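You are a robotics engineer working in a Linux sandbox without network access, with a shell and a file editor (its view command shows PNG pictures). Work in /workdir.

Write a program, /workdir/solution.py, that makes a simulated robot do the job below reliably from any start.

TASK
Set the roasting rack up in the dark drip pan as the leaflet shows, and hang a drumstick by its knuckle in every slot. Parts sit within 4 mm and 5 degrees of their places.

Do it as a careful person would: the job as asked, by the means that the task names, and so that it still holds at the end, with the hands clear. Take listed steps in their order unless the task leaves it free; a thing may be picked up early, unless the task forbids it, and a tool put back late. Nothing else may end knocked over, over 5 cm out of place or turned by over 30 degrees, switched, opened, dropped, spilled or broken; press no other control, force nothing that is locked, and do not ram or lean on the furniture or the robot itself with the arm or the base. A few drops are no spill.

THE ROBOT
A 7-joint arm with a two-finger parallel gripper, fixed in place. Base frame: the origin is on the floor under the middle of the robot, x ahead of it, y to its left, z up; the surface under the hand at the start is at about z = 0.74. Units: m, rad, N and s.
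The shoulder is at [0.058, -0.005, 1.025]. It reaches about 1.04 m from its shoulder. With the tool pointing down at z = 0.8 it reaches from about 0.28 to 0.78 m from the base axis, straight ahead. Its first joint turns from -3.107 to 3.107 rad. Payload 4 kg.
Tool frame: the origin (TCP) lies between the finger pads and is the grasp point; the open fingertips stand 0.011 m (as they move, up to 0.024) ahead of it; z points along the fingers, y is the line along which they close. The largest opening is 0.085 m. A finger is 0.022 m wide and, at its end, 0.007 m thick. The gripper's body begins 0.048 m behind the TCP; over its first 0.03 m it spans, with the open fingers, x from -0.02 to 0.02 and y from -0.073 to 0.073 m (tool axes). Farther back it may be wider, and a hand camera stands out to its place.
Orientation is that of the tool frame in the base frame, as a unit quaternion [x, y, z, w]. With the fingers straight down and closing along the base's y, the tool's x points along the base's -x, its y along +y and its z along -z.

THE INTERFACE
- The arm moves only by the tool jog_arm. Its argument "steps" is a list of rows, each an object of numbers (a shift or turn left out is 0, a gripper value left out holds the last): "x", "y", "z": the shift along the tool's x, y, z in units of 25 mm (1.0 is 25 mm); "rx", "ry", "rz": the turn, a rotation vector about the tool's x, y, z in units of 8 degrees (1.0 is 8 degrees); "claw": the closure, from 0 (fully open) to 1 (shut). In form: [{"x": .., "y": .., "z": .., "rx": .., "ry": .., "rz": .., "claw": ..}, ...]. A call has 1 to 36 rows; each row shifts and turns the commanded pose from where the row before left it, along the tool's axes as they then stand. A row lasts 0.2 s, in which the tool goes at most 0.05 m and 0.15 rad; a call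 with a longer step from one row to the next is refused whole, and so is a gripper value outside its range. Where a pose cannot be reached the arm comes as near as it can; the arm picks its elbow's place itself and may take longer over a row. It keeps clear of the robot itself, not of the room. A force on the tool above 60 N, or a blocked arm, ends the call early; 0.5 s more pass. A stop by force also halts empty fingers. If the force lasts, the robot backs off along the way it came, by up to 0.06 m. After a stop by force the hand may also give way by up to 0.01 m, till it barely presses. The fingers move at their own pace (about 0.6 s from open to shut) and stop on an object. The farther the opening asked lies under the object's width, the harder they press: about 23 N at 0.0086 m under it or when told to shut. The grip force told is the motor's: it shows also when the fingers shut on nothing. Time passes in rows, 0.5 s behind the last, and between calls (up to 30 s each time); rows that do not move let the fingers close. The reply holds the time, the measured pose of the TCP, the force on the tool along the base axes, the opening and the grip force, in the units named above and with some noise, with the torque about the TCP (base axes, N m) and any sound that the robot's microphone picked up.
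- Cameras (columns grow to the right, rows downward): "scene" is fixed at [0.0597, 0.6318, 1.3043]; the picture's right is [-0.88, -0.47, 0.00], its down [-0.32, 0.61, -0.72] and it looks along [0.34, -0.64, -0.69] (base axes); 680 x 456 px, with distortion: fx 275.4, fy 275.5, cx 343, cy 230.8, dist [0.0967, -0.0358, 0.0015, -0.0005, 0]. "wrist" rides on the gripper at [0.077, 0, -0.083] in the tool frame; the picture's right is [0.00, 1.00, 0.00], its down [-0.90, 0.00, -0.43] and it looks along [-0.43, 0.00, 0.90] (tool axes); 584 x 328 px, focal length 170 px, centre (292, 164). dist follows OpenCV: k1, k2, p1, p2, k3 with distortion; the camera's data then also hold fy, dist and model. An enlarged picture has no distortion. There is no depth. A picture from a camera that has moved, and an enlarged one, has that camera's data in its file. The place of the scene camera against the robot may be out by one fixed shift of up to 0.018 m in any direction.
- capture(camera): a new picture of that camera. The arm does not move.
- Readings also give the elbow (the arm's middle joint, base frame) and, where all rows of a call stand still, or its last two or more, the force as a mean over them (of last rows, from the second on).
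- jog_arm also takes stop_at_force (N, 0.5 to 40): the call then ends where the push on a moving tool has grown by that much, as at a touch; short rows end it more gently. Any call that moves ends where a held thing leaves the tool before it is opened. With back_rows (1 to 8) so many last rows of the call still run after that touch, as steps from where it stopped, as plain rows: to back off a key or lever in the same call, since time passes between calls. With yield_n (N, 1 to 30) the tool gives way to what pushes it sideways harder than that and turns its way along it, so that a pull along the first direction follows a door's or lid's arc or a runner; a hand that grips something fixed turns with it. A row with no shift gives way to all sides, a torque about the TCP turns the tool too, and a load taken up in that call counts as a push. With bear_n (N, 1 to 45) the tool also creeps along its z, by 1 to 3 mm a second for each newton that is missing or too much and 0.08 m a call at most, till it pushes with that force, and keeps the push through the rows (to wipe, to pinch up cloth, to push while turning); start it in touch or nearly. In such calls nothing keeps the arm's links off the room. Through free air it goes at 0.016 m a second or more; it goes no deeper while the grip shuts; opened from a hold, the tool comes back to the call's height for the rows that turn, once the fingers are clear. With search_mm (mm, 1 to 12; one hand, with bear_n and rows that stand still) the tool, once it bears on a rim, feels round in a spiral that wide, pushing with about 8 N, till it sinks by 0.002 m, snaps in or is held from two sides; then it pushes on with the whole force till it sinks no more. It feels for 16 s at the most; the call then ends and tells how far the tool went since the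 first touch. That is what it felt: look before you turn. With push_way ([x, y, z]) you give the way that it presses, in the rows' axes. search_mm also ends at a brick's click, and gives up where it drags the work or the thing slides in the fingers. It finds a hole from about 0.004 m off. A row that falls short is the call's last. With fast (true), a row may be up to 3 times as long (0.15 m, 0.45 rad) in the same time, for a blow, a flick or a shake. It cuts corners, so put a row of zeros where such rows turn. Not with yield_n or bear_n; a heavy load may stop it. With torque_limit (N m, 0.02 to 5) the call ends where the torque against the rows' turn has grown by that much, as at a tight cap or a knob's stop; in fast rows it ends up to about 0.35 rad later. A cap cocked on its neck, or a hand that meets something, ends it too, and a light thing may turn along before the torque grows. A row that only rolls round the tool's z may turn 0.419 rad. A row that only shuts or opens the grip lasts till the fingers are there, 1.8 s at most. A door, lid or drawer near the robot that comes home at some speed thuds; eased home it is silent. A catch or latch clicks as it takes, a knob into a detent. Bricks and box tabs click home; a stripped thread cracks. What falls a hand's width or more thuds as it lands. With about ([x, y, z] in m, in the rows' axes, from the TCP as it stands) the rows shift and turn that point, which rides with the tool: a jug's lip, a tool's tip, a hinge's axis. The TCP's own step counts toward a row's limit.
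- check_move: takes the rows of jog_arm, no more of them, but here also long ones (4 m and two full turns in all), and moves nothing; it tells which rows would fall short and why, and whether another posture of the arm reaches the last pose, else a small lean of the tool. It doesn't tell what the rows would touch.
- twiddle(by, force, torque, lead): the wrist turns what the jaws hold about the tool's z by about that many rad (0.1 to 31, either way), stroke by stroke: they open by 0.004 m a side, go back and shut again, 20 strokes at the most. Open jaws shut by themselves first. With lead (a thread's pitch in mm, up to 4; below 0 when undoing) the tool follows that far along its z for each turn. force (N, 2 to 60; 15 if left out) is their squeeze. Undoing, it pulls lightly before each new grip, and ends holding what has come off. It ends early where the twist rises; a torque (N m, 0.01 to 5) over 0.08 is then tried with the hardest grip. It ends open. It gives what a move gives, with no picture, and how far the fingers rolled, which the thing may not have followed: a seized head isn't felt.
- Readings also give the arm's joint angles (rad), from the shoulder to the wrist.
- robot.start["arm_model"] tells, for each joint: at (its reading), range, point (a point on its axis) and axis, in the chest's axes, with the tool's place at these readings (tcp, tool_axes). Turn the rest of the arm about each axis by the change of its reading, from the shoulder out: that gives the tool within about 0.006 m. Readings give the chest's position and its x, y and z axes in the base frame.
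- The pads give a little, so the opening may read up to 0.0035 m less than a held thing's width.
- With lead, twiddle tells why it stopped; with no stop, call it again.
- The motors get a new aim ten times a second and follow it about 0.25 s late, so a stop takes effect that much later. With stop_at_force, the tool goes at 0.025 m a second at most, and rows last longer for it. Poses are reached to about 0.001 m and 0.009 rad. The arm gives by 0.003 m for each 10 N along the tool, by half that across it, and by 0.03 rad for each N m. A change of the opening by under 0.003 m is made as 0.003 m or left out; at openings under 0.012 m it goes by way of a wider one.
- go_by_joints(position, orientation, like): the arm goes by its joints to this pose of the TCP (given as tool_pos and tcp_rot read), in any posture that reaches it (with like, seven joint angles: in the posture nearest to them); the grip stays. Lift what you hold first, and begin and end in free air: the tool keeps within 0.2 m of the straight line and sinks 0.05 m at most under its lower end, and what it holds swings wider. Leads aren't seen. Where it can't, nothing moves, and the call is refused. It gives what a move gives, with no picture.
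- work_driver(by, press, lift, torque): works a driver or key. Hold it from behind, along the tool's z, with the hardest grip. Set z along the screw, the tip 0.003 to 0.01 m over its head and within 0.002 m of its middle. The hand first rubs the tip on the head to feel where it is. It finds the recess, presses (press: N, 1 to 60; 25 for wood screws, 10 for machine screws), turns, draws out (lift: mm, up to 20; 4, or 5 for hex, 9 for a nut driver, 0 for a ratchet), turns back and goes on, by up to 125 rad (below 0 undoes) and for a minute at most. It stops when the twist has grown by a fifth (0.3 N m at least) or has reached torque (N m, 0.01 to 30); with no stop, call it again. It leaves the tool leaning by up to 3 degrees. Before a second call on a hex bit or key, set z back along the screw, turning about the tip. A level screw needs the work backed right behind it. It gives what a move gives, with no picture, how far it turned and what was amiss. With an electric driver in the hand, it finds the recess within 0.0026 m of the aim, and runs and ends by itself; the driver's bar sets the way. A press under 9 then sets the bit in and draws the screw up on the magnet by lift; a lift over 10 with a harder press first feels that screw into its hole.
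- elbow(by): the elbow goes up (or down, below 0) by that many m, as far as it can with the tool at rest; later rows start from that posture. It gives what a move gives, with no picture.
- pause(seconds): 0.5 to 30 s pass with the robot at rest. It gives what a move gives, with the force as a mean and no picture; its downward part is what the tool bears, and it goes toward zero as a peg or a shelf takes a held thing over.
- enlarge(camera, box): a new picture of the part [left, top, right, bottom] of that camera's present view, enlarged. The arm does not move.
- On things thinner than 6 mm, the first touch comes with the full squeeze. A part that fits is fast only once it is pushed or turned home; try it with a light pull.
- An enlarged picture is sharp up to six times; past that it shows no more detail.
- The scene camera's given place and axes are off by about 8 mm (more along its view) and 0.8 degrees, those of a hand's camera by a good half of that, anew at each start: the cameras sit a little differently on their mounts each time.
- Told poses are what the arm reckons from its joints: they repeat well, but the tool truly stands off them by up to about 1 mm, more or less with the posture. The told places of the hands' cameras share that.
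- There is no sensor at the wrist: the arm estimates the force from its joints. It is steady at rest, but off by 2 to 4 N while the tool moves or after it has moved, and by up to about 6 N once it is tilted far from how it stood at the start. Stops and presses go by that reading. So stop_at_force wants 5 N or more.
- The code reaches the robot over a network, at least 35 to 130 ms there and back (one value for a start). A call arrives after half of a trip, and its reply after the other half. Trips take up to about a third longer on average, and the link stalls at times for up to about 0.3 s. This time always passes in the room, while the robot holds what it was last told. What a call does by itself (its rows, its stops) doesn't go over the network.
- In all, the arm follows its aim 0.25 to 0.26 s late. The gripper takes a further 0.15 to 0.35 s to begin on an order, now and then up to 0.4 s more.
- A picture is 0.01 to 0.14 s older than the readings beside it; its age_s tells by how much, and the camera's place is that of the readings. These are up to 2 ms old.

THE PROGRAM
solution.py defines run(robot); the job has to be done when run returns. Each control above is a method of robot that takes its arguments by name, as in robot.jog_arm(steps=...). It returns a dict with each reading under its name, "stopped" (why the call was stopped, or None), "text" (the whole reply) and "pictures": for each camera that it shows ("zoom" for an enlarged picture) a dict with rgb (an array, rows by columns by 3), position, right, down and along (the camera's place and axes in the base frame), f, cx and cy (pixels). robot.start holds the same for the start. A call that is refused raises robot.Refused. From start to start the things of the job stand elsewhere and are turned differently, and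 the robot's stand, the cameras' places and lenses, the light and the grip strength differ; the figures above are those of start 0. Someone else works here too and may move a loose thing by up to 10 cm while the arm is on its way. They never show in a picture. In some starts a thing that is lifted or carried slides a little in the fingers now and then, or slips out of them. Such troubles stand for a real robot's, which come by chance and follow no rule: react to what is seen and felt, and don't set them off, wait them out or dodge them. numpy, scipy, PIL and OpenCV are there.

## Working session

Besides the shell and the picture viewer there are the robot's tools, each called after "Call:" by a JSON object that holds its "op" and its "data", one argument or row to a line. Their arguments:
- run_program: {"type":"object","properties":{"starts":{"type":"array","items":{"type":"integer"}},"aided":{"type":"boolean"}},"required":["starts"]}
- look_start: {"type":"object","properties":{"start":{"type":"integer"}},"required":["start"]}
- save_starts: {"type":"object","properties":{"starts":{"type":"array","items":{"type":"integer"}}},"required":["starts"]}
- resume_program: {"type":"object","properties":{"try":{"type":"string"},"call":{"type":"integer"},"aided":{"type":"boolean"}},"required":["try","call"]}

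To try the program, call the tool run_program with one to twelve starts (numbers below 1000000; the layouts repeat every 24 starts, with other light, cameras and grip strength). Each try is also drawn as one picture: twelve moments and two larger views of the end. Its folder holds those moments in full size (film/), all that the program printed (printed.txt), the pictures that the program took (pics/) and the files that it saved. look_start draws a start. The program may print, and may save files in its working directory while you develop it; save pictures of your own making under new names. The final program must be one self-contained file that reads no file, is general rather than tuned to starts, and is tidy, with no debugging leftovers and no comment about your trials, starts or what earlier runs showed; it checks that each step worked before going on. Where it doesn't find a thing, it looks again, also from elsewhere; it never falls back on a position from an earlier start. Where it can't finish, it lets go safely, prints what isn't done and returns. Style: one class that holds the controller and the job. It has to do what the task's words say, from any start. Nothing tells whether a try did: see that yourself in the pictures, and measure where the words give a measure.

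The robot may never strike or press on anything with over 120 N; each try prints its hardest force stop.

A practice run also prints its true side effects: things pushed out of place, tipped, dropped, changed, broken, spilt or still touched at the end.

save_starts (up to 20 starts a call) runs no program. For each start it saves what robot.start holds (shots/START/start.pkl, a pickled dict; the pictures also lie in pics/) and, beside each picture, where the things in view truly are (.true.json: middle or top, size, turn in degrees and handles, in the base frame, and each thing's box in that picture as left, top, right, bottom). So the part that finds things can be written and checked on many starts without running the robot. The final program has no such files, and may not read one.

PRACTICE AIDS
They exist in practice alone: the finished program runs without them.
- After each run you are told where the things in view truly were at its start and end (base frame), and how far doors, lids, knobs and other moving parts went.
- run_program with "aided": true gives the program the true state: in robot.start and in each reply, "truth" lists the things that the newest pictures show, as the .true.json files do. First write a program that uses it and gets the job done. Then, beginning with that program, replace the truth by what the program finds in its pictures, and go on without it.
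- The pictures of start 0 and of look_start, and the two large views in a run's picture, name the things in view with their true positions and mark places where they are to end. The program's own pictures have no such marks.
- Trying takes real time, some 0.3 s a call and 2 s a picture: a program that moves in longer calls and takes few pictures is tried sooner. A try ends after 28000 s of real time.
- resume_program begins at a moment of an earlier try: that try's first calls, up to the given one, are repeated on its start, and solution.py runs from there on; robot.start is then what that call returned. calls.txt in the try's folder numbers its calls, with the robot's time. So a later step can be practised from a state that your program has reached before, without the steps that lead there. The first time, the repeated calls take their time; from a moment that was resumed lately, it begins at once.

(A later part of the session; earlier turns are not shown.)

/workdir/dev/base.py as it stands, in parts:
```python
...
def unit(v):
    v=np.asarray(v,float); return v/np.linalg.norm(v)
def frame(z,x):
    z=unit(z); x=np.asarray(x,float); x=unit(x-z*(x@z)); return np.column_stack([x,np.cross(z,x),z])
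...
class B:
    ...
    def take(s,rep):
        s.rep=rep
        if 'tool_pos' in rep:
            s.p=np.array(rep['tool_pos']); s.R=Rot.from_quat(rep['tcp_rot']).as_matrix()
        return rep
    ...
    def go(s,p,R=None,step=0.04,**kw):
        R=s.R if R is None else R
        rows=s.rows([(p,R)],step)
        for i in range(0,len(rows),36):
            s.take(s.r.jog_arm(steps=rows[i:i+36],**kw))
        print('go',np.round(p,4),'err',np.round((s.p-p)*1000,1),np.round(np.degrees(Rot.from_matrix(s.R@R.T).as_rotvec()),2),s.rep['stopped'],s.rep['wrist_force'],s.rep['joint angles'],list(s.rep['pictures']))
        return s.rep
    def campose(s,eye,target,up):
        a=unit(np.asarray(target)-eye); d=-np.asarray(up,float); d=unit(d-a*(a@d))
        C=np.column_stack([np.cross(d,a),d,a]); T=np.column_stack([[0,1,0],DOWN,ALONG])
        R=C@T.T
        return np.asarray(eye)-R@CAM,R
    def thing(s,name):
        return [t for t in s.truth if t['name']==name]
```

Call:
{"op": "run_program", "data": {
  "starts": [0],
  "aided": true
}}

```text
start 0: the program ran to its end; ended at 12 s after 11 calls; force stops 0; side effects: none; picture: runs/002_start0/film.png
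truly, at the start (base frame, m): dark drip pan middle [0.513, 0.179, 0.767], turned -45.0 degrees; steel leg frame middle [0.751, -0.078, 0.824], turned -45.0 degrees; steel leg frame middle [0.808, -0.022, 0.824], turned -45.0 degrees; slotted steel plate middle [0.221, 0.439, 0.764], turned -60.0 degrees; chicken drumstick middle [0.298, 0.239, 0.77], turned 48.0 degrees; chicken drumstick middle [0.354, 0.287, 0.77], turned 45.0 degrees; chicken drumstick middle [0.403, 0.337, 0.77], turned 40.0 degrees; chicken drumstick middle [0.463, 0.391, 0.77], turned 44.0 degrees; chicken drumstick middle [0.573, -0.037, 0.77], turned -140.0 degrees; chicken drumstick middle [0.617, 0.017, 0.77], turned -134.0 degrees; chicken drumstick middle [0.678, 0.067, 0.77], turned -136.0 degrees; chicken drumstick middle [0.728, 0.118, 0.77], turned -131.0 degrees; green cutting board middle [0.513, 0.179, 0.746], turned -45.0 degrees; frame stand middle [0.78, -0.049, 0.767], turned -45.0 degrees; drumstick rack leaflet middle [0.725, 0.387, 0.873], turned -42.0 degrees
truly, at the end (base frame, m): dark drip pan middle [0.513, 0.179, 0.767], turned -45.0 degrees; steel leg frame middle [0.751, -0.078, 0.824], turned -45.0 degrees; steel leg frame middle [0.808, -0.022, 0.824], turned -45.0 degrees; slotted steel plate middle [0.221, 0.439, 0.764], turned -60.0 degrees; chicken drumstick middle [0.298, 0.239, 0.77], turned 48.0 degrees; chicken drumstick middle [0.354, 0.287, 0.77], turned 45.0 degrees; chicken drumstick middle [0.403, 0.337, 0.77], turned 40.0 degrees; chicken drumstick middle [0.463, 0.391, 0.77], turned 44.0 degrees; chicken drumstick middle [0.573, -0.037, 0.77], turned -140.0 degrees; chicken drumstick middle [0.617, 0.017, 0.77], turned -134.0 degrees; chicken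 drumstick middle [0.678, 0.067, 0.77], turned -136.0 degrees; chicken drumstick middle [0.728, 0.118, 0.77], turned -131.0 degrees; green cutting board middle [0.513, 0.179, 0.746], turned -45.0 degrees; drumstick rack leaflet middle [0.725, 0.387, 0.873], turned -42.0 degrees; frame stand middle [0.78, -0.049, 0.767], turned -45.0 degrees
.287, 0.77], 'size': [0.046, 0.041, 0.123], 'yaw': 45.0, 'tilt': 96, 'foot_top_z': [0.743, 0.797]}, {'name': 'chicken drumstick', 'centre': [0.403, 0.337, 0.77], 'size': [0.046, 0.041, 0.123], 'yaw': 40.0, 'tilt': 96, 'foot_top_z': [0.743, 0.797]}, {'name': 'chicken drumstick', 'centre': [0.463, 0.391, 0.77], 'size': [0.046, 0.041, 0.123], 'yaw': 44.0, 'tilt': 96, 'foot_top_z': [0.743, 0.797]}, {'name': 'chicken drumstick', 'centre': [0.573, -0.037, 0.77], 'size': [0.046, 0.041, 0.123], 'yaw': -140.0, 'tilt': 96, 'foot_top_z': [0.743, 0.797]}, {'name': 'chicken drumstick', 'centre': [0.617, 0.017, 0.77], 'size': [0.046, 0.041, 0.123], 'yaw': -134.0, 'tilt': 96, 'foot_top_z': [0.743, 0.797]}, {'name': 'chicken drumstick', 'centre': [0.678, 0.067, 0.77], 'size': [0.046, 0.041, 0.123], 'yaw': -136.0, 'tilt': 96, 'foot_top_z': [0.743, 0.797]}, {'name': 'chicken drumstick', 'centre': [0.728, 0.118, 0.77], 'size': [0.046, 0.041, 0.123], 'yaw': -131.0, 'tilt': 96, 'foot_top_z': [0.743, 0.797]}, {'name': 'green cutting board', 'centre': [0.513, 0.179, 0.746], 'size': [0.88, 0.32, 0.012], 'yaw': -45.0, 'tilt': 0, 'foot_top_z': [0.74, 0.752]}, {'name': 'frame stand', 'centre': [0.78, -0.049, 0.767], 'size': [0.115, 0.115, 0.03], 'yaw': -45.0, 'tilt': 0, 'foot_top_z': [0.752, 0.782]}, {'name': 'drumstick rack leaflet', 'centre': [0.725, 0.387, 0.873], 'size': [0.42, 0.193, 0.265], 'yaw': -42.0, 'tilt': 0, 'foot_top_z': [0.74, 1.005]}]
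2.13 times; it has an f, cx and cy of its own {'position': array([0.0597, 0.6318, 1.3043]), 'right': array([-0.8829, -0.4695,  0.    ]), 'down': array([-0.3241,  0.6096, -0.7234]), 'along': array([ 0.3396, -0.6388, -0.6904]), 'f': 585.5, 'cx': 702.7, 'cy': 250.0, 'age_s': 0.042} (455, 680, 3)
every row is in reach
go [0.5601 0.2252 1.005 ] err [ 0.3 -0.4  0.6] [-0.2   0.19  0.07] None [2.4, -1.0, 0.4] [-0.775, 1.492, -1.639, 2.361, -0.375, -0.829, 1.751] []
clock: 5.6
tool_pos: [0.5604, 0.2248, 1.0056]
tcp_rot: [0.718, 0.294, 0.584, -0.239]
wrist_force: [2.4, -1.0, 0.4]
moment: [-0.32, -0.01, 0.3]
gripper_width: 0.0852
gripper_force: 0.1
joint angles: [-0.775, 1.492, -1.639, 2.361, -0.375, -0.829, 1.751]
elbow: [0.3513, -0.302, 1.064]
joints allow a turn about the tool's z of: [5.76, -3.142]
chest position: [0.0001, 0.0001, 1.0247]
chest axes: [[1.0, 0.0, 0.0], [0.0, 1.0, 0.0], [0.0, 0.0, 1.0]]
go [0.5368 0.2028 0.9589] err [-0.4  0.8 -0.9] [ 0.03 -0.13  0.1 ] None [0.1, 0.1, 0.1] [0.218, 1.037, -0.88, 0.787, -2.419, -1.984, -0.009] []
```

```bash
cd /workdir && ls -R runs/002_start0 && cat runs/002_start0/calls.txt && cat runs/002_start0/printed.txt | cut -c1-600 | head -5
```

```text
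runs/002_start0:
calls.txt
film
film.png
pics
printed.txt
solution.py

runs/002_start0/film:
00_0s.png
01_0s.png
02_6s.png
03_6s.png
04_6s.png
05_6s.png
06_12s.png
07_12s.png
08_12s.png
09_12s.png
10_12s.png
11_12s.png

runs/002_start0/pics:
000_scene.json
000_scene.png
000_wrist.json
000_wrist.png
001_zoom.json
001_zoom.png
002_zoom.json
002_zoom.png
003_zoom.json
003_zoom.png
004_zoom.json
004_zoom.png
008_wrist.json
008_wrist.png
009_zoom.json
009_zoom.png
012_wrist.json
012_wrist.png
013_zoom.json
013_zoom.png
1 0.1 s enlarge
2 0.3 s enlarge
3 0.4 s enlarge
4 0.6 s enlarge
5 0.7 s check_move
6 5.6 s jog_arm
7 5.7 s capture
8 5.9 s enlarge
9 11.6 s jog_arm
10 11.7 s capture
11 11.9 s enlarge
[{'name': 'dark drip pan', 'centre': [0.513, 0.179, 0.767], 'size': [0.17, 0.285, 0.03], 'yaw': -45.0, 'tilt': 0, 'foot_top_z': [0.752, 0.782]}, {'name': 'steel leg frame', 'centre': [0.751, -0.078, 0.824], 'size': [0.098, 0.007, 0.133], 'yaw': -45.0, 'tilt': 2, 'foot_top_z': [0.757, 0.89]}, {'name': 'steel leg frame', 'centre': [0.808, -0.022, 0.824], 'size': [0.098, 0.007, 0.133], 'yaw': -45.0, 'tilt': 2, 'foot_top_z': [0.757, 0.89]}, {'name': 'slotted steel plate', 'centre': [0.221, 0.439, 0.764], 'size': [0.11, 0.27, 0.025], 'yaw': -60.0, 'tilt': 0, 'foot_top_z': [0.752, 0.777]}, {'name': 
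2.13 times; it has an f, cx and cy of its own {'position': array([0.0597, 0.6318, 1.3043]), 'right': array([-0.8829, -0.4695,  0.    ]), 'down': array([-0.3241,  0.6096, -0.7234]), 'along': array([ 0.3396, -0.6388, -0.6904]), 'f': 585.5, 'cx': 702.7, 'cy': 250.0, 'age_s': 0.042} (455, 680, 3)
every row is in reach
go [0.5601 0.2252 1.005 ] err [ 0.3 -0.4  0.6] [-0.2   0.19  0.07] None [2.4, -1.0, 0.4] [-0.775, 1.492, -1.639, 2.361, -0.375, -0.829, 1.751] []
clock: 5.6
```

View /workdir/runs/002_start0/pics/009_zoom.png

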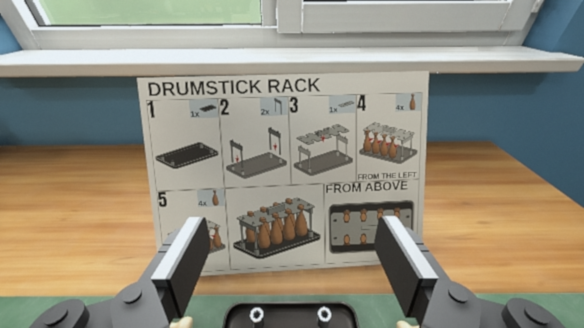

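```bash
cd /workdir && cat > dev/mont.py <<'EOF'
import sys
from PIL import Image
def mont(files,out,cols=2,scale=1.0):
    ims=[Image.open(f).convert('RGB') if isinstance(f,str) else Image.fromarray(f) for f in files]
    ims=[i.resize((int(i.width*scale),int(i.height*scale)),Image.LANCZOS) for i in ims]
    w=max(i.width for i in ims);h=max(i.height for i in ims)
    rows=(len(ims)+cols-1)//cols
    M=Image.new('RGB',(w*cols,h*rows))
    for k,i in enumerate(ims): M.paste(i,((k%cols)*w,(k//cols)*h))
    M.save(out)
if __name__=='__main__':
    mont(sys.argv[4:],sys.argv[1],int(sys.argv[2]),float(sys.argv[3]))
EOF
P=runs/002_start0/pics; python3 dev/mont.py m1.png 2 1 $P/002_zoom.png $P/003_zoom.png $P/004_zoom.png $P/013_zoom.png
```

```text
(no output)
```

View /workdir/m1.png

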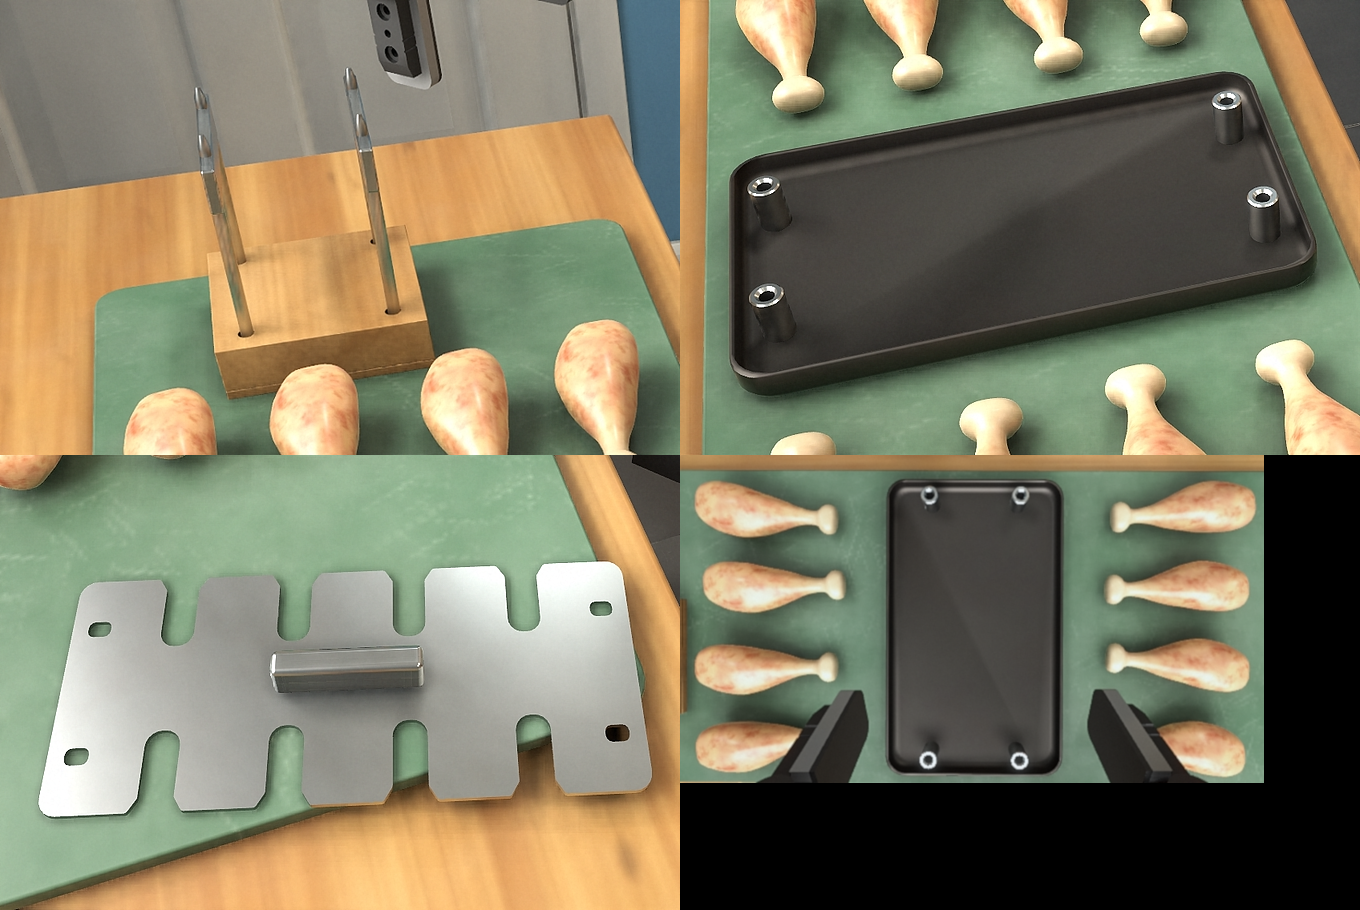

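```bash
cd /workdir && cat > dev/ex1.py <<'EOF'
def proj(pic,P):
    d=np.asarray(P)-pic['position']; zz=d@pic['along']
    return np.array([pic['cx']+pic['f']*(d@pic['right'])/zz, pic['cy']+pic['f']*(d@pic['down'])/zz]),zz
def zoom(robot,cam,pic,P,w):
    q,zz=proj(pic,P); h=pic['f']*w/2/zz; H,W=pic['rgb'].shape[:2]
    box=[q[0]-h,q[1]-h*H/W,q[0]+h,q[1]+h*H/W]
    r=robot.enlarge(camera=cam,box=[int(round(x)) for x in box]); print(r['text']); return r['pictures']['zoom']
def run(robot):
    b=B(robot)
    T=robot.start['truth']; b.truth=T
    pan=b.thing('dark drip pan')[0]; c=np.array(pan['centre']); a=np.radians(pan['yaw'])
    u=np.array([np.cos(a),np.sin(a),0]); v=np.array([-np.sin(a),np.cos(a),0]); z=np.array([0,0,1.])
    lf=np.array(b.thing('drumstick rack leaflet')[0]['centre'])
    p,R=b.campose(c+0.02*v+0.33*z,lf,z)
    b.go(p,R)
    pic=robot.capture(camera='wrist')['pictures']['wrist']
    b.take(robot.jog_arm(steps=[dict(claw=0.0)]))
    for bx in ([200,80,300,150],[285,80,385,150],[200,145,300,215],[285,145,385,215]):
        print(robot.enlarge(camera='wrist',box=bx)['text'])
    fr=[np.array(t['centre']) for t in b.thing('steel leg frame')]
    p,R=b.campose(fr[0]-0.16*v+0.14*z,fr[0],z); print(robot.check_move(steps=b.rows([(p,R)]))['text'])
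    b.go(b.p+[0,0,0.1]); b.go(p+[0,0,0.1],R); b.go(p,R)
    pic=robot.capture(camera='wrist')['pictures']['wrist']
    zoom(robot,'wrist',pic,fr[0],0.26)
    zoom(robot,'wrist',pic,fr[0]+0.05*z,0.13)
EOF
cat dev/base.py dev/ex1.py > solution.py
```

```text
(no output)
```

Call:
{"op": "run_program", "data": {
  "starts": [9],
  "aided": true
}}

```text
start 9: the program crashed; ended at 0 s after 0 calls; force stops 0; side effects: none; picture: runs/003_start9/film.png
truly, at the start (base frame, m): dark drip pan middle [0.553, 0.233, 0.767], turned -45.0 degrees; steel leg frame middle [0.791, -0.024, 0.824], turned -45.0 degrees; steel leg frame middle [0.848, 0.033, 0.824], turned -45.0 degrees; slotted steel plate middle [0.234, 0.484, 0.764], turned 106.0 degrees; chicken drumstick middle [0.337, 0.293, 0.77], turned 48.0 degrees; chicken drumstick middle [0.393, 0.34, 0.77], turned 45.0 degrees; chicken drumstick middle [0.442, 0.391, 0.77], turned 40.0 degrees; chicken drumstick middle [0.501, 0.445, 0.77], turned 44.0 degrees; chicken drumstick middle [0.613, 0.017, 0.77], turned -140.0 degrees; chicken drumstick middle [0.657, 0.072, 0.77], turned -134.0 degrees; chicken drumstick middle [0.718, 0.122, 0.77], turned -136.0 degrees; chicken drumstick middle [0.768, 0.173, 0.77], turned -131.0 degrees; green cutting board middle [0.553, 0.233, 0.746], turned -45.0 degrees
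truly, at the end (base frame, m): dark drip pan middle [0.553, 0.233, 0.767], turned -45.0 degrees; steel leg frame middle [0.791, -0.024, 0.824], turned -45.0 degrees; steel leg frame middle [0.848, 0.033, 0.824], turned -45.0 degrees; slotted steel plate middle [0.234, 0.484, 0.764], turned 106.0 degrees; chicken drumstick middle [0.337, 0.293, 0.77], turned 48.0 degrees; chicken drumstick middle [0.393, 0.34, 0.77], turned 45.0 degrees; chicken drumstick middle [0.442, 0.391, 0.77], turned 40.0 degrees; chicken drumstick middle [0.501, 0.445, 0.77], turned 44.0 degrees; chicken drumstick middle [0.613, 0.017, 0.77], turned -140.0 degrees; chicken drumstick middle [0.657, 0.072, 0.77], turned -134.0 degrees; chicken drumstick middle [0.718, 0.122, 0.77], turned -136.0 degrees; chicken drumstick middle [0.768, 0.173, 0.77], turned -131.0 degrees; green cutting board middle [0.553, 0.233, 0.746], turned -45.0 degrees
Traceback (most recent call last):
  File "solution.py", line 55, in run
    lf=np.array(b.thing('drumstick rack leaflet')[0]['centre'])
                ~~~~~~~~~~~~~~~~~~~~~~~~~~~~~~~~~^^^
IndexError: list index out of range
```

```bash
cd /workdir && sed -i "s/lf=np.array(b.thing('drumstick rack leaflet')\[0\]\['centre'\])/lf=c+0.31*v+0.106*z/" dev/ex1.py && cat dev/base.py dev/ex1.py > solution.py
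```

```text
(no output)
```

Call:
{"op": "run_program", "data": {
  "starts": [9],
  "aided": true
}}

```text
start 9: the program ran to its end; ended at 11 s after 14 calls; force stops 0; side effects: none; picture: runs/004_start9/film.png
truly, at the start (base frame, m): dark drip pan middle [0.553, 0.233, 0.767], turned -45.0 degrees; steel leg frame middle [0.791, -0.024, 0.824], turned -45.0 degrees; steel leg frame middle [0.848, 0.033, 0.824], turned -45.0 degrees; slotted steel plate middle [0.234, 0.484, 0.764], turned 106.0 degrees; chicken drumstick middle [0.337, 0.293, 0.77], turned 48.0 degrees; chicken drumstick middle [0.393, 0.34, 0.77], turned 45.0 degrees; chicken drumstick middle [0.442, 0.391, 0.77], turned 40.0 degrees; chicken drumstick middle [0.501, 0.445, 0.77], turned 44.0 degrees; chicken drumstick middle [0.613, 0.017, 0.77], turned -140.0 degrees; chicken drumstick middle [0.657, 0.072, 0.77], turned -134.0 degrees; chicken drumstick middle [0.718, 0.122, 0.77], turned -136.0 degrees; chicken drumstick middle [0.768, 0.173, 0.77], turned -131.0 degrees; green cutting board middle [0.553, 0.233, 0.746], turned -45.0 degrees
truly, at the end (base frame, m): dark drip pan middle [0.553, 0.233, 0.767], turned -45.0 degrees; steel leg frame middle [0.791, -0.024, 0.824], turned -45.0 degrees; steel leg frame middle [0.848, 0.033, 0.824], turned -45.0 degrees; slotted steel plate middle [0.234, 0.484, 0.764], turned 106.0 degrees; chicken drumstick middle [0.337, 0.293, 0.77], turned 48.0 degrees; chicken drumstick middle [0.393, 0.34, 0.77], turned 45.0 degrees; chicken drumstick middle [0.442, 0.391, 0.77], turned 40.0 degrees; chicken drumstick middle [0.501, 0.445, 0.77], turned 44.0 degrees; chicken drumstick middle [0.613, 0.017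, 0.77], turned -140.0 degrees; chicken drumstick middle [0.657, 0.072, 0.77], turned -134.0 degrees; chicken drumstick middle [0.718, 0.122, 0.77], turned -136.0 degrees; chicken drumstick middle [0.768, 0.173, 0.77], turned -131.0 degrees; frame stand middle [0.821, 0.006, 0.767], turned -45.0 degrees; green cutting board middle [0.553, 0.233, 0.746], turned -45.0 degrees
go [0.6131 0.2931 1.0043] err [-0.3  0.6  0.3] [ 0.07  0.1  -0.02] None [-0.1, -3.5, -1.3] [0.278, 0.621, 0.066, 2.189, -2.508, 1.103, 2.908] []
4.69 times; it has an f, cx and cy of its own
4.69 times; it has an f, cx and cy of its own
4.69 times; it has an f, cx and cy of its own
4.69 times; it has an f, cx and cy of its own
every row is in reach
go [0.6129 0.2932 1.1042] err [-0.6 -0.8  0.6] [0. 0. 0.] None [0.4, -2.4, -0.6] [0.272, 0.37, 0.059, 2.105, -2.349, 0.838, 2.656] []
go [ 0.7197 -0.0953  0.9675] err [-0.4  0.7 -1.7] [ 0.39 -0.07  0.3 ] None [-0.2, -2.9, 0.2] [-0.454, 0.923, 0.257, 1.499, -1.648, 1.412, 2.37] []
go [ 0.7197 -0.0953  0.8675] err [1.4 0.1 1.3] [-0.1  -0.12 -0.24] None [0.7, -2.4, -0.9] [-0.459, 1.103, 0.241, 1.489, -1.719, 1.403, 2.541] []
2.80 times; it has an f, cx and cy of its own
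4.75 times; it has an f, cx and cy of its own
```

```bash
cd /workdir && ls runs/004_start9/pics/*zoom.png && python3 dev/mont.py m1.png 2 1.25 runs/004_start9/pics/*zoom.png
```

```text
runs/004_start9/pics/005_zoom.png
runs/004_start9/pics/006_zoom.png
runs/004_start9/pics/007_zoom.png
runs/004_start9/pics/008_zoom.png
runs/004_start9/pics/015_zoom.png
runs/004_start9/pics/016_zoom.png
```

View /workdir/m1.png

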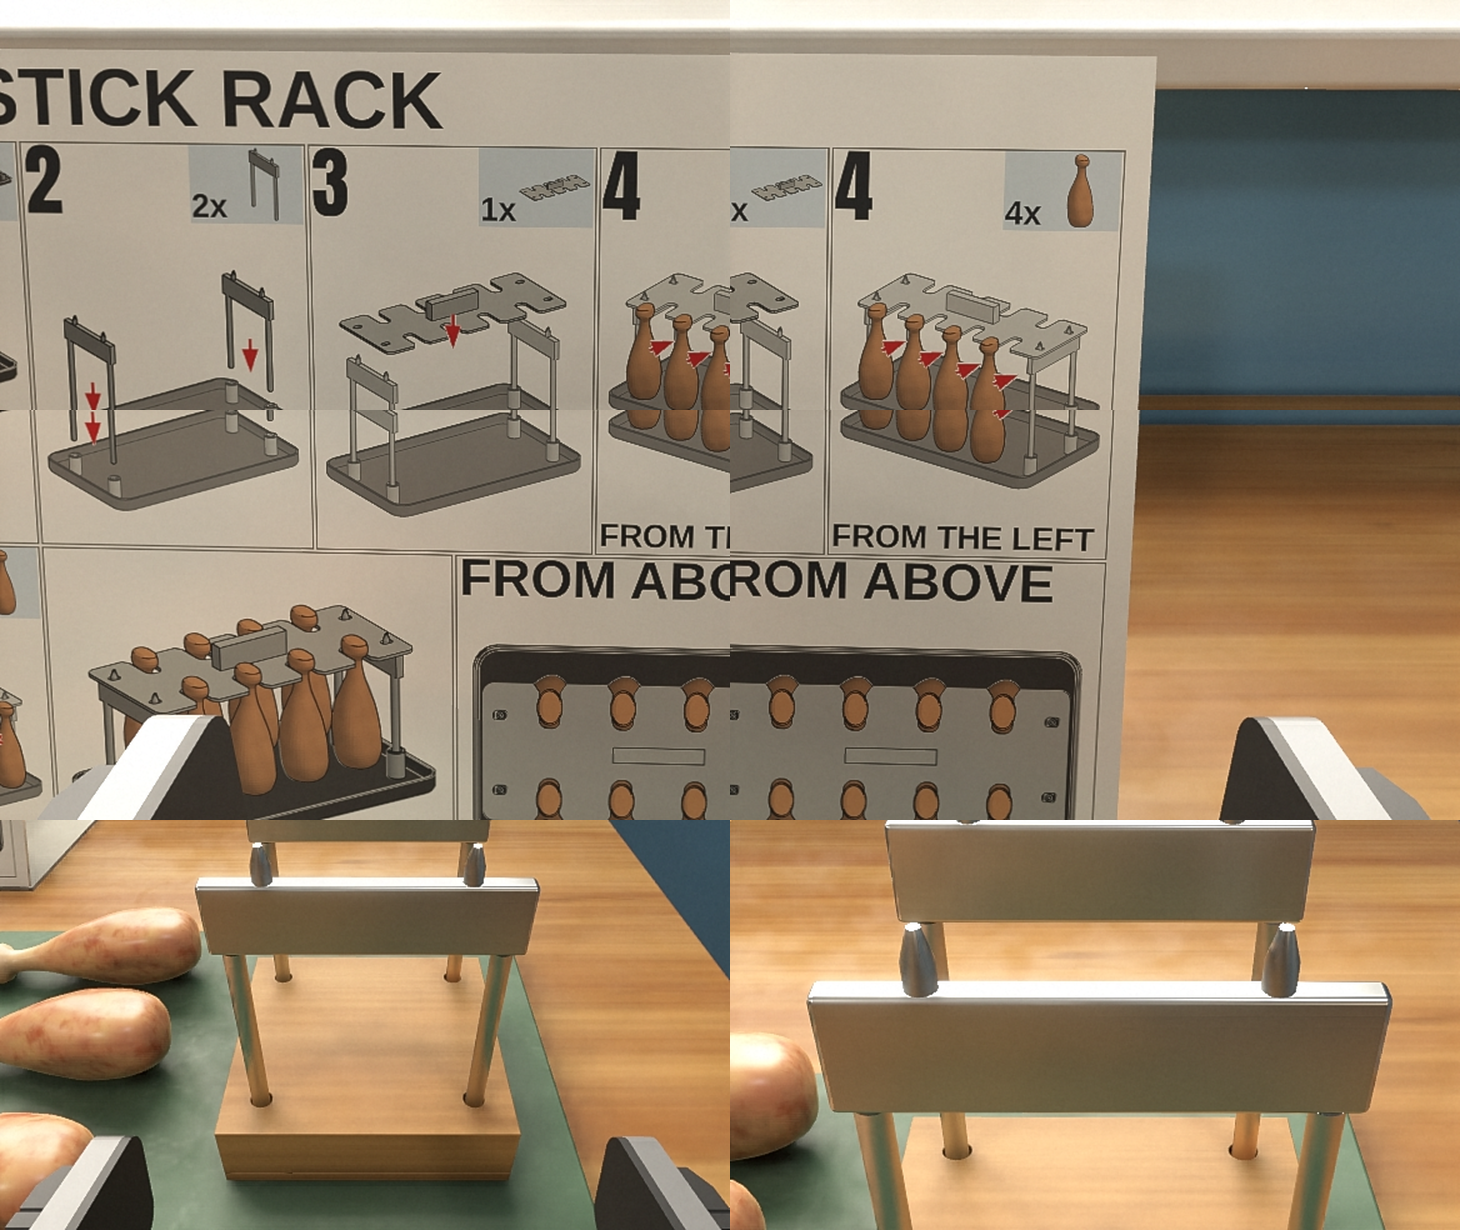

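```bash
cd /workdir && cat > dev/ex1.py <<'EOF'
def proj(pic,P):
    d=np.asarray(P)-pic['position']; zz=d@pic['along']
    return np.array([pic['cx']+pic['f']*(d@pic['right'])/zz, pic['cy']+pic['f']*(d@pic['down'])/zz]),zz
PICS={}
def zoom(b,cam,pic,P,w,name):
    q,zz=proj(pic,P); h=pic['f']*w/2/zz; H,W=pic['rgb'].shape[:2]
    box=[max(0,q[0]-h),max(0,q[1]-h*H/W),min(W,q[0]+h),min(H,q[1]+h*H/W)]
    r=b.r.enlarge(camera=cam,box=[int(round(x)) for x in box]); z=r['pictures']['zoom']; z['p']=b.p; z['R']=b.R; z['box']=box; PICS[name]=z; return z
def cap(b,name):
    r=b.r.capture(camera='wrist'); print(r['text']); z=r['pictures']['wrist']; z['p']=b.p; z['R']=b.R; PICS[name]=z; return z
def run(robot):
    b=B(robot)
    T=robot.start['truth']; b.truth=T
    pan=b.thing('dark drip pan')[0]; c=np.array(pan['centre']); a=np.radians(pan['yaw'])
    u=np.array([np.cos(a),np.sin(a),0]); v=np.array([-np.sin(a),np.cos(a),0]); z=np.array([0,0,1.])
    lf=c+0.31*v+0.06*z-0.05*u
    p,R=b.campose(c+0.04*v+0.28*z-0.05*u,lf,z)
    b.go(p,R)
    pic=cap(b,'l')
    zoom(b,'wrist',pic,lf-0.12*u,0.2,'l5')
    zoom(b,'wrist',pic,lf+0.17*u,0.17,'lab')
    ds=[np.array(t['centre']) for t in b.thing('chicken drumstick')]
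    d=ds[0]
    p,R=b.campose(d+0.22*z,d,-v); b.go(p,R); pic=cap(b,'dt'); zoom(b,'wrist',pic,d,0.16,'dtop')
    p,R=b.campose(d+0.14*z-0.17*v,d,z); b.go(p,R); pic=cap(b,'ds'); zoom(b,'wrist',pic,d,0.16,'dside')
    pl=np.array(b.thing('slotted steel plate')[0]['centre']); a=np.radians(b.thing('slotted steel plate')[0]['yaw'])
    pu=np.array([np.cos(a),np.sin(a),0])
    p,R=b.campose(pl+0.25*z,pl,pu*np.sign(-pu@v)); b.go(p,R); pic=cap(b,'pt'); zoom(b,'wrist',pic,pl,0.3,'ptop')
    pickle.dump(PICS,open('ex.pkl','wb'))
EOF
cat dev/base.py dev/ex1.py > solution.py
```

```text
(no output)
```

Call:
{"op": "run_program", "data": {
  "starts": [9],
  "aided": true
}}

```text
start 9: the program ran to its end; ended at 20 s after 13 calls; force stops 0; side effects: none; picture: runs/005_start9/film.png
truly, at the start (base frame, m): dark drip pan middle [0.553, 0.233, 0.767], turned -45.0 degrees; steel leg frame middle [0.791, -0.024, 0.824], turned -45.0 degrees; steel leg frame middle [0.848, 0.033, 0.824], turned -45.0 degrees; slotted steel plate middle [0.234, 0.484, 0.764], turned 106.0 degrees; chicken drumstick middle [0.337, 0.293, 0.77], turned 48.0 degrees; chicken drumstick middle [0.393, 0.34, 0.77], turned 45.0 degrees; chicken drumstick middle [0.442, 0.391, 0.77], turned 40.0 degrees; chicken drumstick middle [0.501, 0.445, 0.77], turned 44.0 degrees; chicken drumstick middle [0.613, 0.017, 0.77], turned -140.0 degrees; chicken drumstick middle [0.657, 0.072, 0.77], turned -134.0 degrees; chicken drumstick middle [0.718, 0.122, 0.77], turned -136.0 degrees; chicken drumstick middle [0.768, 0.173, 0.77], turned -131.0 degrees; green cutting board middle [0.553, 0.233, 0.746], turned -45.0 degrees
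truly, at the end (base frame, m): dark drip pan middle [0.553, 0.233, 0.767], turned -45.0 degrees; steel leg frame middle [0.791, -0.024, 0.824], turned -45.0 degrees; steel leg frame middle [0.848, 0.033, 0.824], turned -45.0 degrees; slotted steel plate middle [0.234, 0.484, 0.764], turned 106.0 degrees; chicken drumstick middle [0.337, 0.293, 0.77], turned 48.0 degrees; chicken drumstick middle [0.393, 0.34, 0.77], turned 45.0 degrees; chicken drumstick middle [0.442, 0.391, 0.77], turned 40.0 degrees; chicken drumstick middle [0.501, 0.445, 0.77], turned 44.0 degrees; chicken drumstick middle [0.613, 0.017, 0.77], turned -140.0 degrees; chicken drumstick middle [0.657, 0.072, 0.77], turned -134.0 degrees; chicken drumstick middle [0.718, 0.122, 0.77], turned -136.0 degrees; chicken drumstick middle [0.768, 0.173, 0.77], turned -131.0 degrees
go [0.5901 0.3408 0.9526] err [-0.  -0.2 -0.5] [0.08 0.3  0.06] None [-0.3, -3.9, -1.6] [0.539, 0.749, 0.22, 2.218, -2.681, 1.223, 2.915] []
taken
go [0.3608 0.3168 0.8819] err [ 0.1  0.9 -0.2] [-0.06 -0.29  0.03] None [0.9, -0.6, 1.6] [0.73, 0.799, -0.147, 1.307, -3.061, -1.485, -0.096] []
taken
go [0.2606 0.2166 0.8153] err [28.8 27.6 17.2] [ 15.35  15.14 -45.06] None [0.7, -1.7, -0.9] [1.395, 1.229, -0.565, 2.532, -1.607, -1.742, -0.899] []
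taken
go [0.2247 0.5164 0.9059] err [ 0.7  1.2 -0.5] [-0.2   0.06 -0.19] None [0.1, -1.6, -1.1] [1.122, 1.122, -0.866, 0.78, -2.309, -1.913, 0.166] []
taken
```

View /workdir/runs/004_start9/film.png

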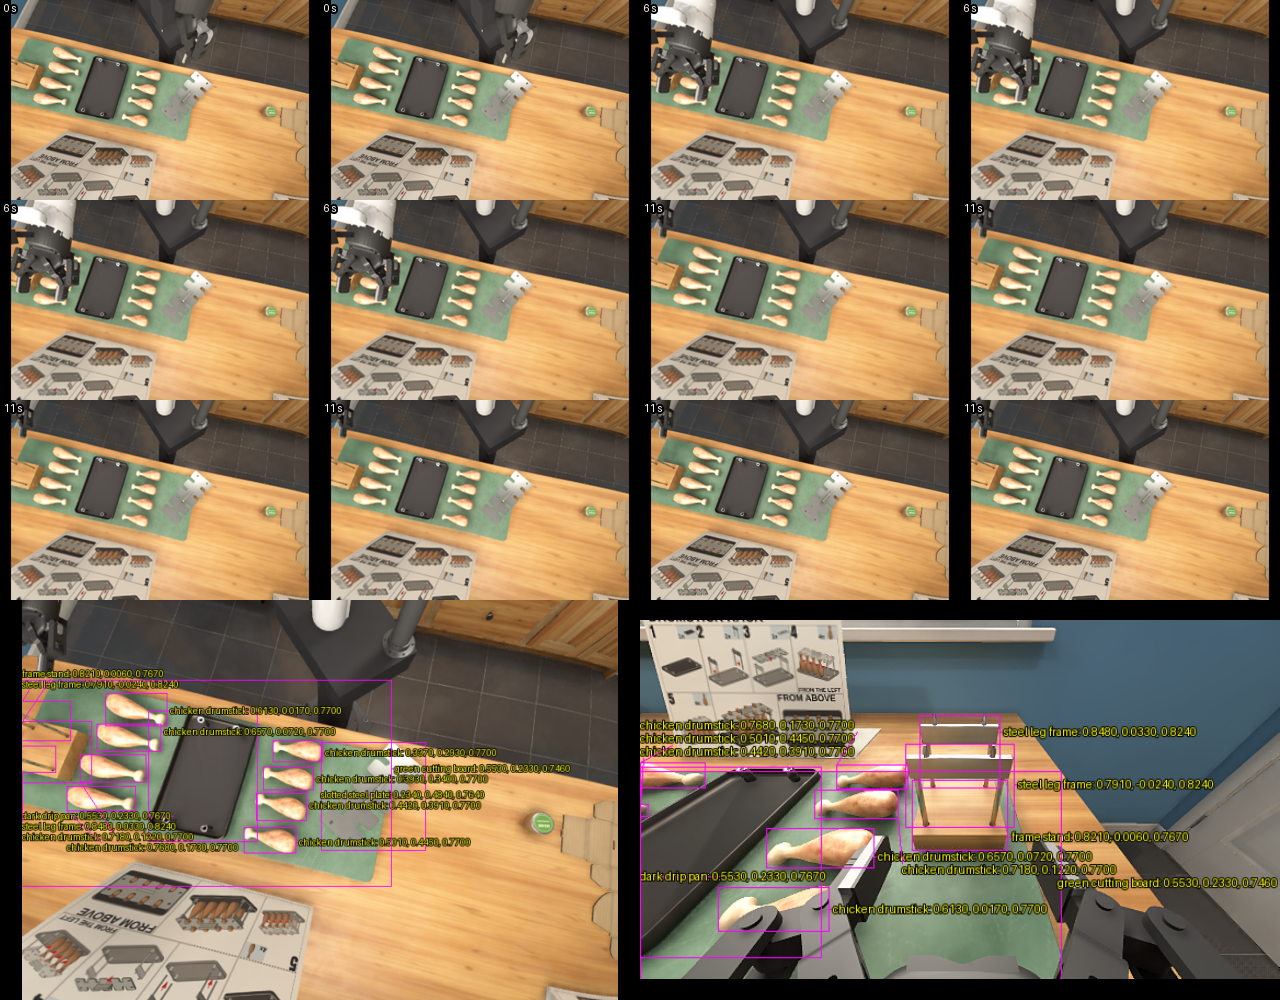

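```bash
cd /workdir && ls runs/005_start9/ && python3 -c "
import pickle,sys,glob
sys.path.insert(0,'dev')
from mont import mont
f=glob.glob('**/ex.pkl',recursive=True); print(f)
P=pickle.load(open(f[0],'rb'))
mont([P[k]['rgb'] for k in ['l5','lab','dtop','dside','ptop']],'m1.png',2,1.25)
for k in P: print(k,{a:b for a,b in P[k].items() if a in('f','cx','cy','box','position')})
"
```

```text
calls.txt
ex.pkl
film
film.png
pics
printed.txt
solution.py
['runs/005_start9/ex.pkl']
l {'position': array([0.5467, 0.2963, 1.0469]), 'f': 169.7, 'cx': 292.0, 'cy': 164.0}
l5 {'position': array([0.5465, 0.2965, 1.0469]), 'f': 1012.1, 'cx': 640.9, 'cy': 167.0, 'box': [np.float64(184.5742227368669), np.float64(136.41343857392377), np.float64(282.067177595368), np.float64(191.16975568623258)]}
lab {'position': array([0.5464, 0.2966, 1.0469]), 'f': 1184.3, 'cx': -283.7, 'cy': 167.5, 'box': [np.float64(333.3034120128066), np.float64(140.18503604758385), np.float64(416.26038051404635), np.float64(186.77730602773218)]}
dt {'position': array([0.3374, 0.2939, 0.9897]), 'f': 169.7, 'cx': 292.0, 'cy': 164.0}
dtop {'position': array([0.3376, 0.2936, 0.9893]), 'f': 799.3, 'cx': 287.3, 'cy': 166.4, 'box': [np.float64(230.9684931767476), np.float64(128.65272983428466), np.float64(354.55384665557375), np.float64(198.06368178814594)]}
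ds {'position': array([0.241 , 0.2121, 0.9299]), 'f': 169.7, 'cx': 292.0, 'cy': 164.0}
dside {'position': array([0.2408, 0.2121, 0.9299]), 'f': 713.0, 'cx': 390.7, 'cy': -25.1, 'box': [np.float64(198.91145202904897), np.float64(169.97663492098434), np.float64(338.33820125012676), np.float64(248.28480914104176)]}
pt {'position': array([0.2347, 0.4855, 1.0135]), 'f': 169.7, 'cx': 292.0, 'cy': 164.0}
ptop {'position': array([0.2346, 0.4855, 1.0134]), 'f': 485.8, 'cx': 289.1, 'cy': 164.0, 'box': [np.float64(190.59534317238288), np.float64(106.7979779007488), np.float64(394.6370277943971), np.float64(221.3967322774965)]}
```

View /workdir/m1.png

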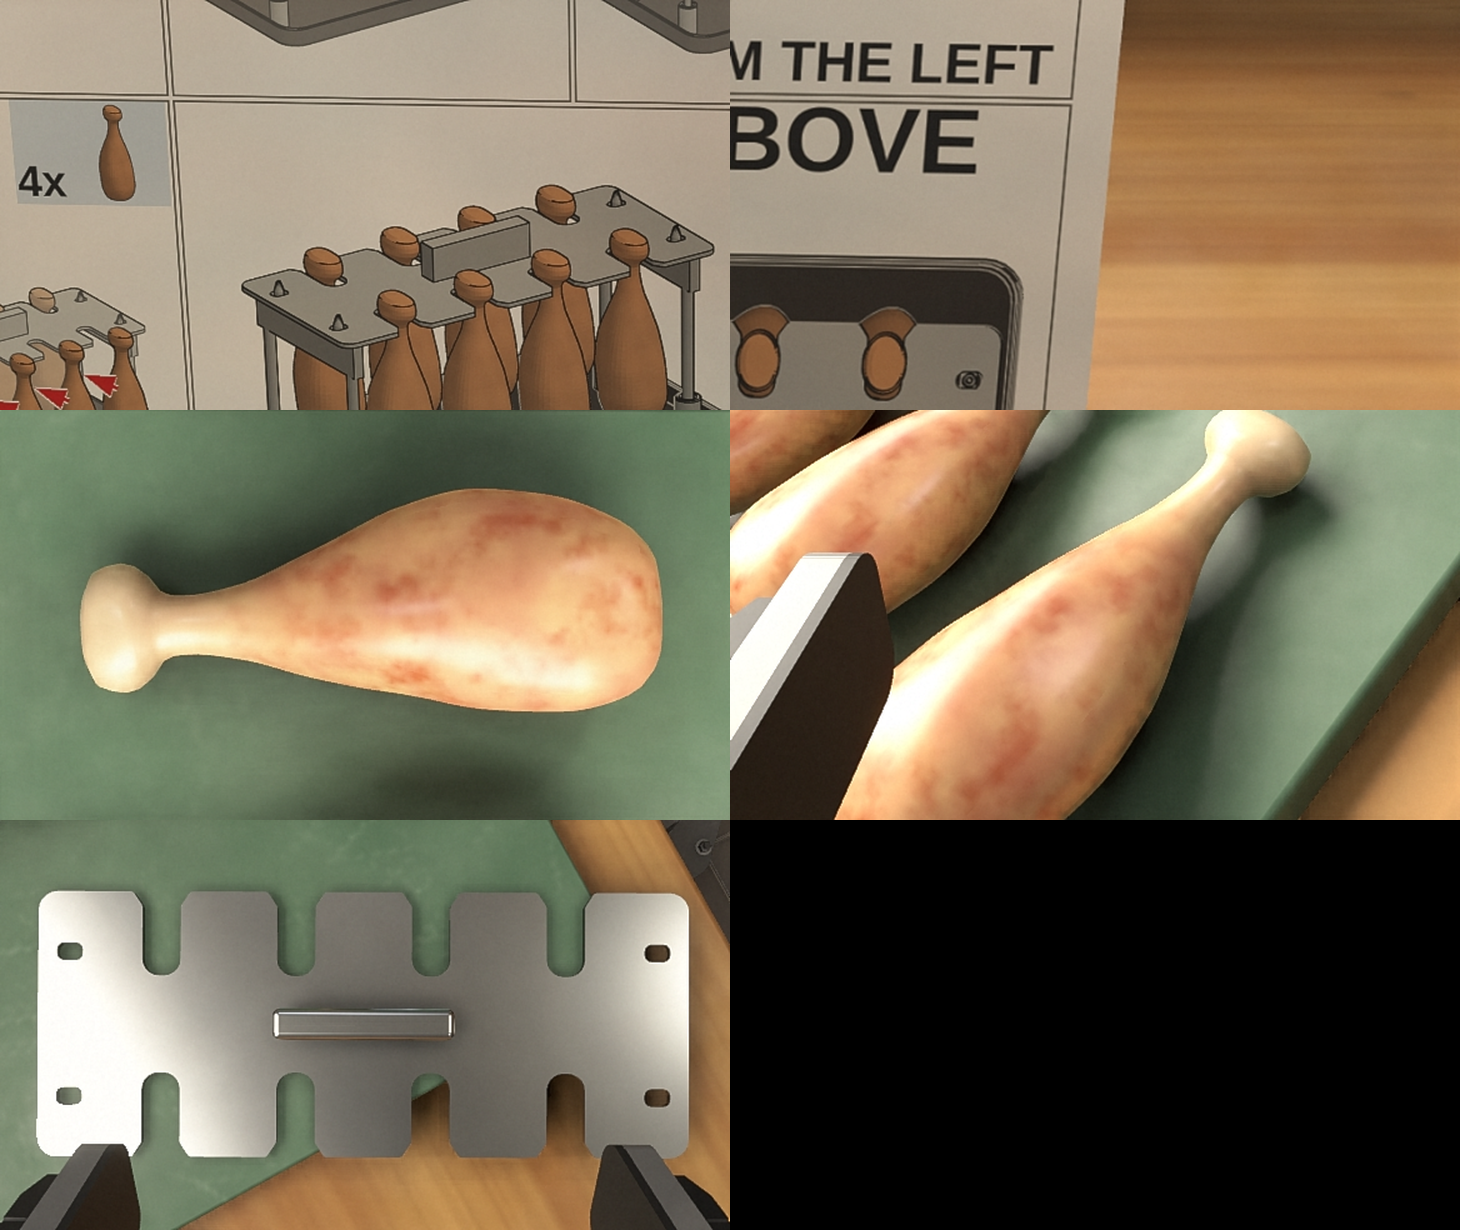

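```bash
cd /workdir && cat > dev/ex1.py <<'EOF'
def proj(pic,P):
    d=np.asarray(P)-pic['position']; zz=d@pic['along']
    return np.array([pic['cx']+pic['f']*(d@pic['right'])/zz, pic['cy']+pic['f']*(d@pic['down'])/zz]),zz
PICS={}
def zoom(b,cam,pic,P,w,name):
    q,zz=proj(pic,P); h=pic['f']*w/2/zz; H,W=pic['rgb'].shape[:2]
    box=[max(0,q[0]-h),max(0,q[1]-h*H/W),min(W,q[0]+h),min(H,q[1]+h*H/W)]
    r=b.r.enlarge(camera=cam,box=[float(x) for x in box]); z=r['pictures']['zoom']; z['p']=b.p; z['R']=b.R; z['box']=box; PICS[name]=z; return z
def cap(b,name):
    r=b.r.capture(camera='wrist'); z=r['pictures']['wrist']; z['p']=b.p; z['R']=b.R; PICS[name]=z; return z
def run(robot):
    b=B(robot)
    T=robot.start['truth']; b.truth=T
    sc=robot.start['pictures']['scene']
    pan=b.thing('dark drip pan')[0]; c=np.array(pan['centre']); a=np.radians(pan['yaw'])
    u=np.array([np.cos(a),np.sin(a),0]); v=np.array([-np.sin(a),np.cos(a),0]); z=np.array([0,0,1.])
    lf=c+0.29*v+0.045*z+0.075*u
    p,R=b.campose(c+0.06*v+0.25*z+0.075*u,lf,z)
    b.go(p,R)
    pic=cap(b,'l')
    zoom(b,'wrist',pic,lf,0.19,'lab')
    # show hand to the scene camera
    P=c-0.05*v+0.17*z-0.05*u
    ray=unit(P-sc['position']); side=unit(np.cross(ray,z)); side*=np.sign(side@u)
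    zt=unit(side+0.0*z)
    R=frame(zt,np.cross(ray,zt)*np.sign(np.cross(ray,zt)@z)); print(robot.check_move(steps=b.rows([(P,R)]))['text']); b.go(P,R)
    zoom(b,'scene',sc,b.p-0.1*b.R[:,2],0.42,'h1')
    b.take(robot.jog_arm(steps=[dict(claw=0.5)]))
    print(b.rep['gripper_width'])
    R=R@Rot.from_rotvec([0,0,np.pi/2]).as_matrix(); print(robot.check_move(steps=b.rows([(P,R)]))['text']); b.go(P,R)
    zoom(b,'scene',sc,b.p-0.06*b.R[:,2],0.3,'h2')
    R=R@Rot.from_rotvec([0,0,-np.pi]).as_matrix(); print(robot.check_move(steps=b.rows([(P,R)]))['text']); b.go(P,R)
    zoom(b,'scene',sc,b.p-0.06*b.R[:,2],0.3,'h3')
    for cl in [0.1,0.2,0.3,0.4,0.6,0.7,0.8,0.9,1.0]:
        b.take(robot.jog_arm(steps=[dict(claw=cl)])); print(cl,b.rep['gripper_width'],b.rep['gripper_force'],b.rep['clock'])
    pickle.dump(PICS,open('ex.pkl','wb'))
EOF
cat dev/base.py dev/ex1.py > solution.py
```

```text
(no output)
```

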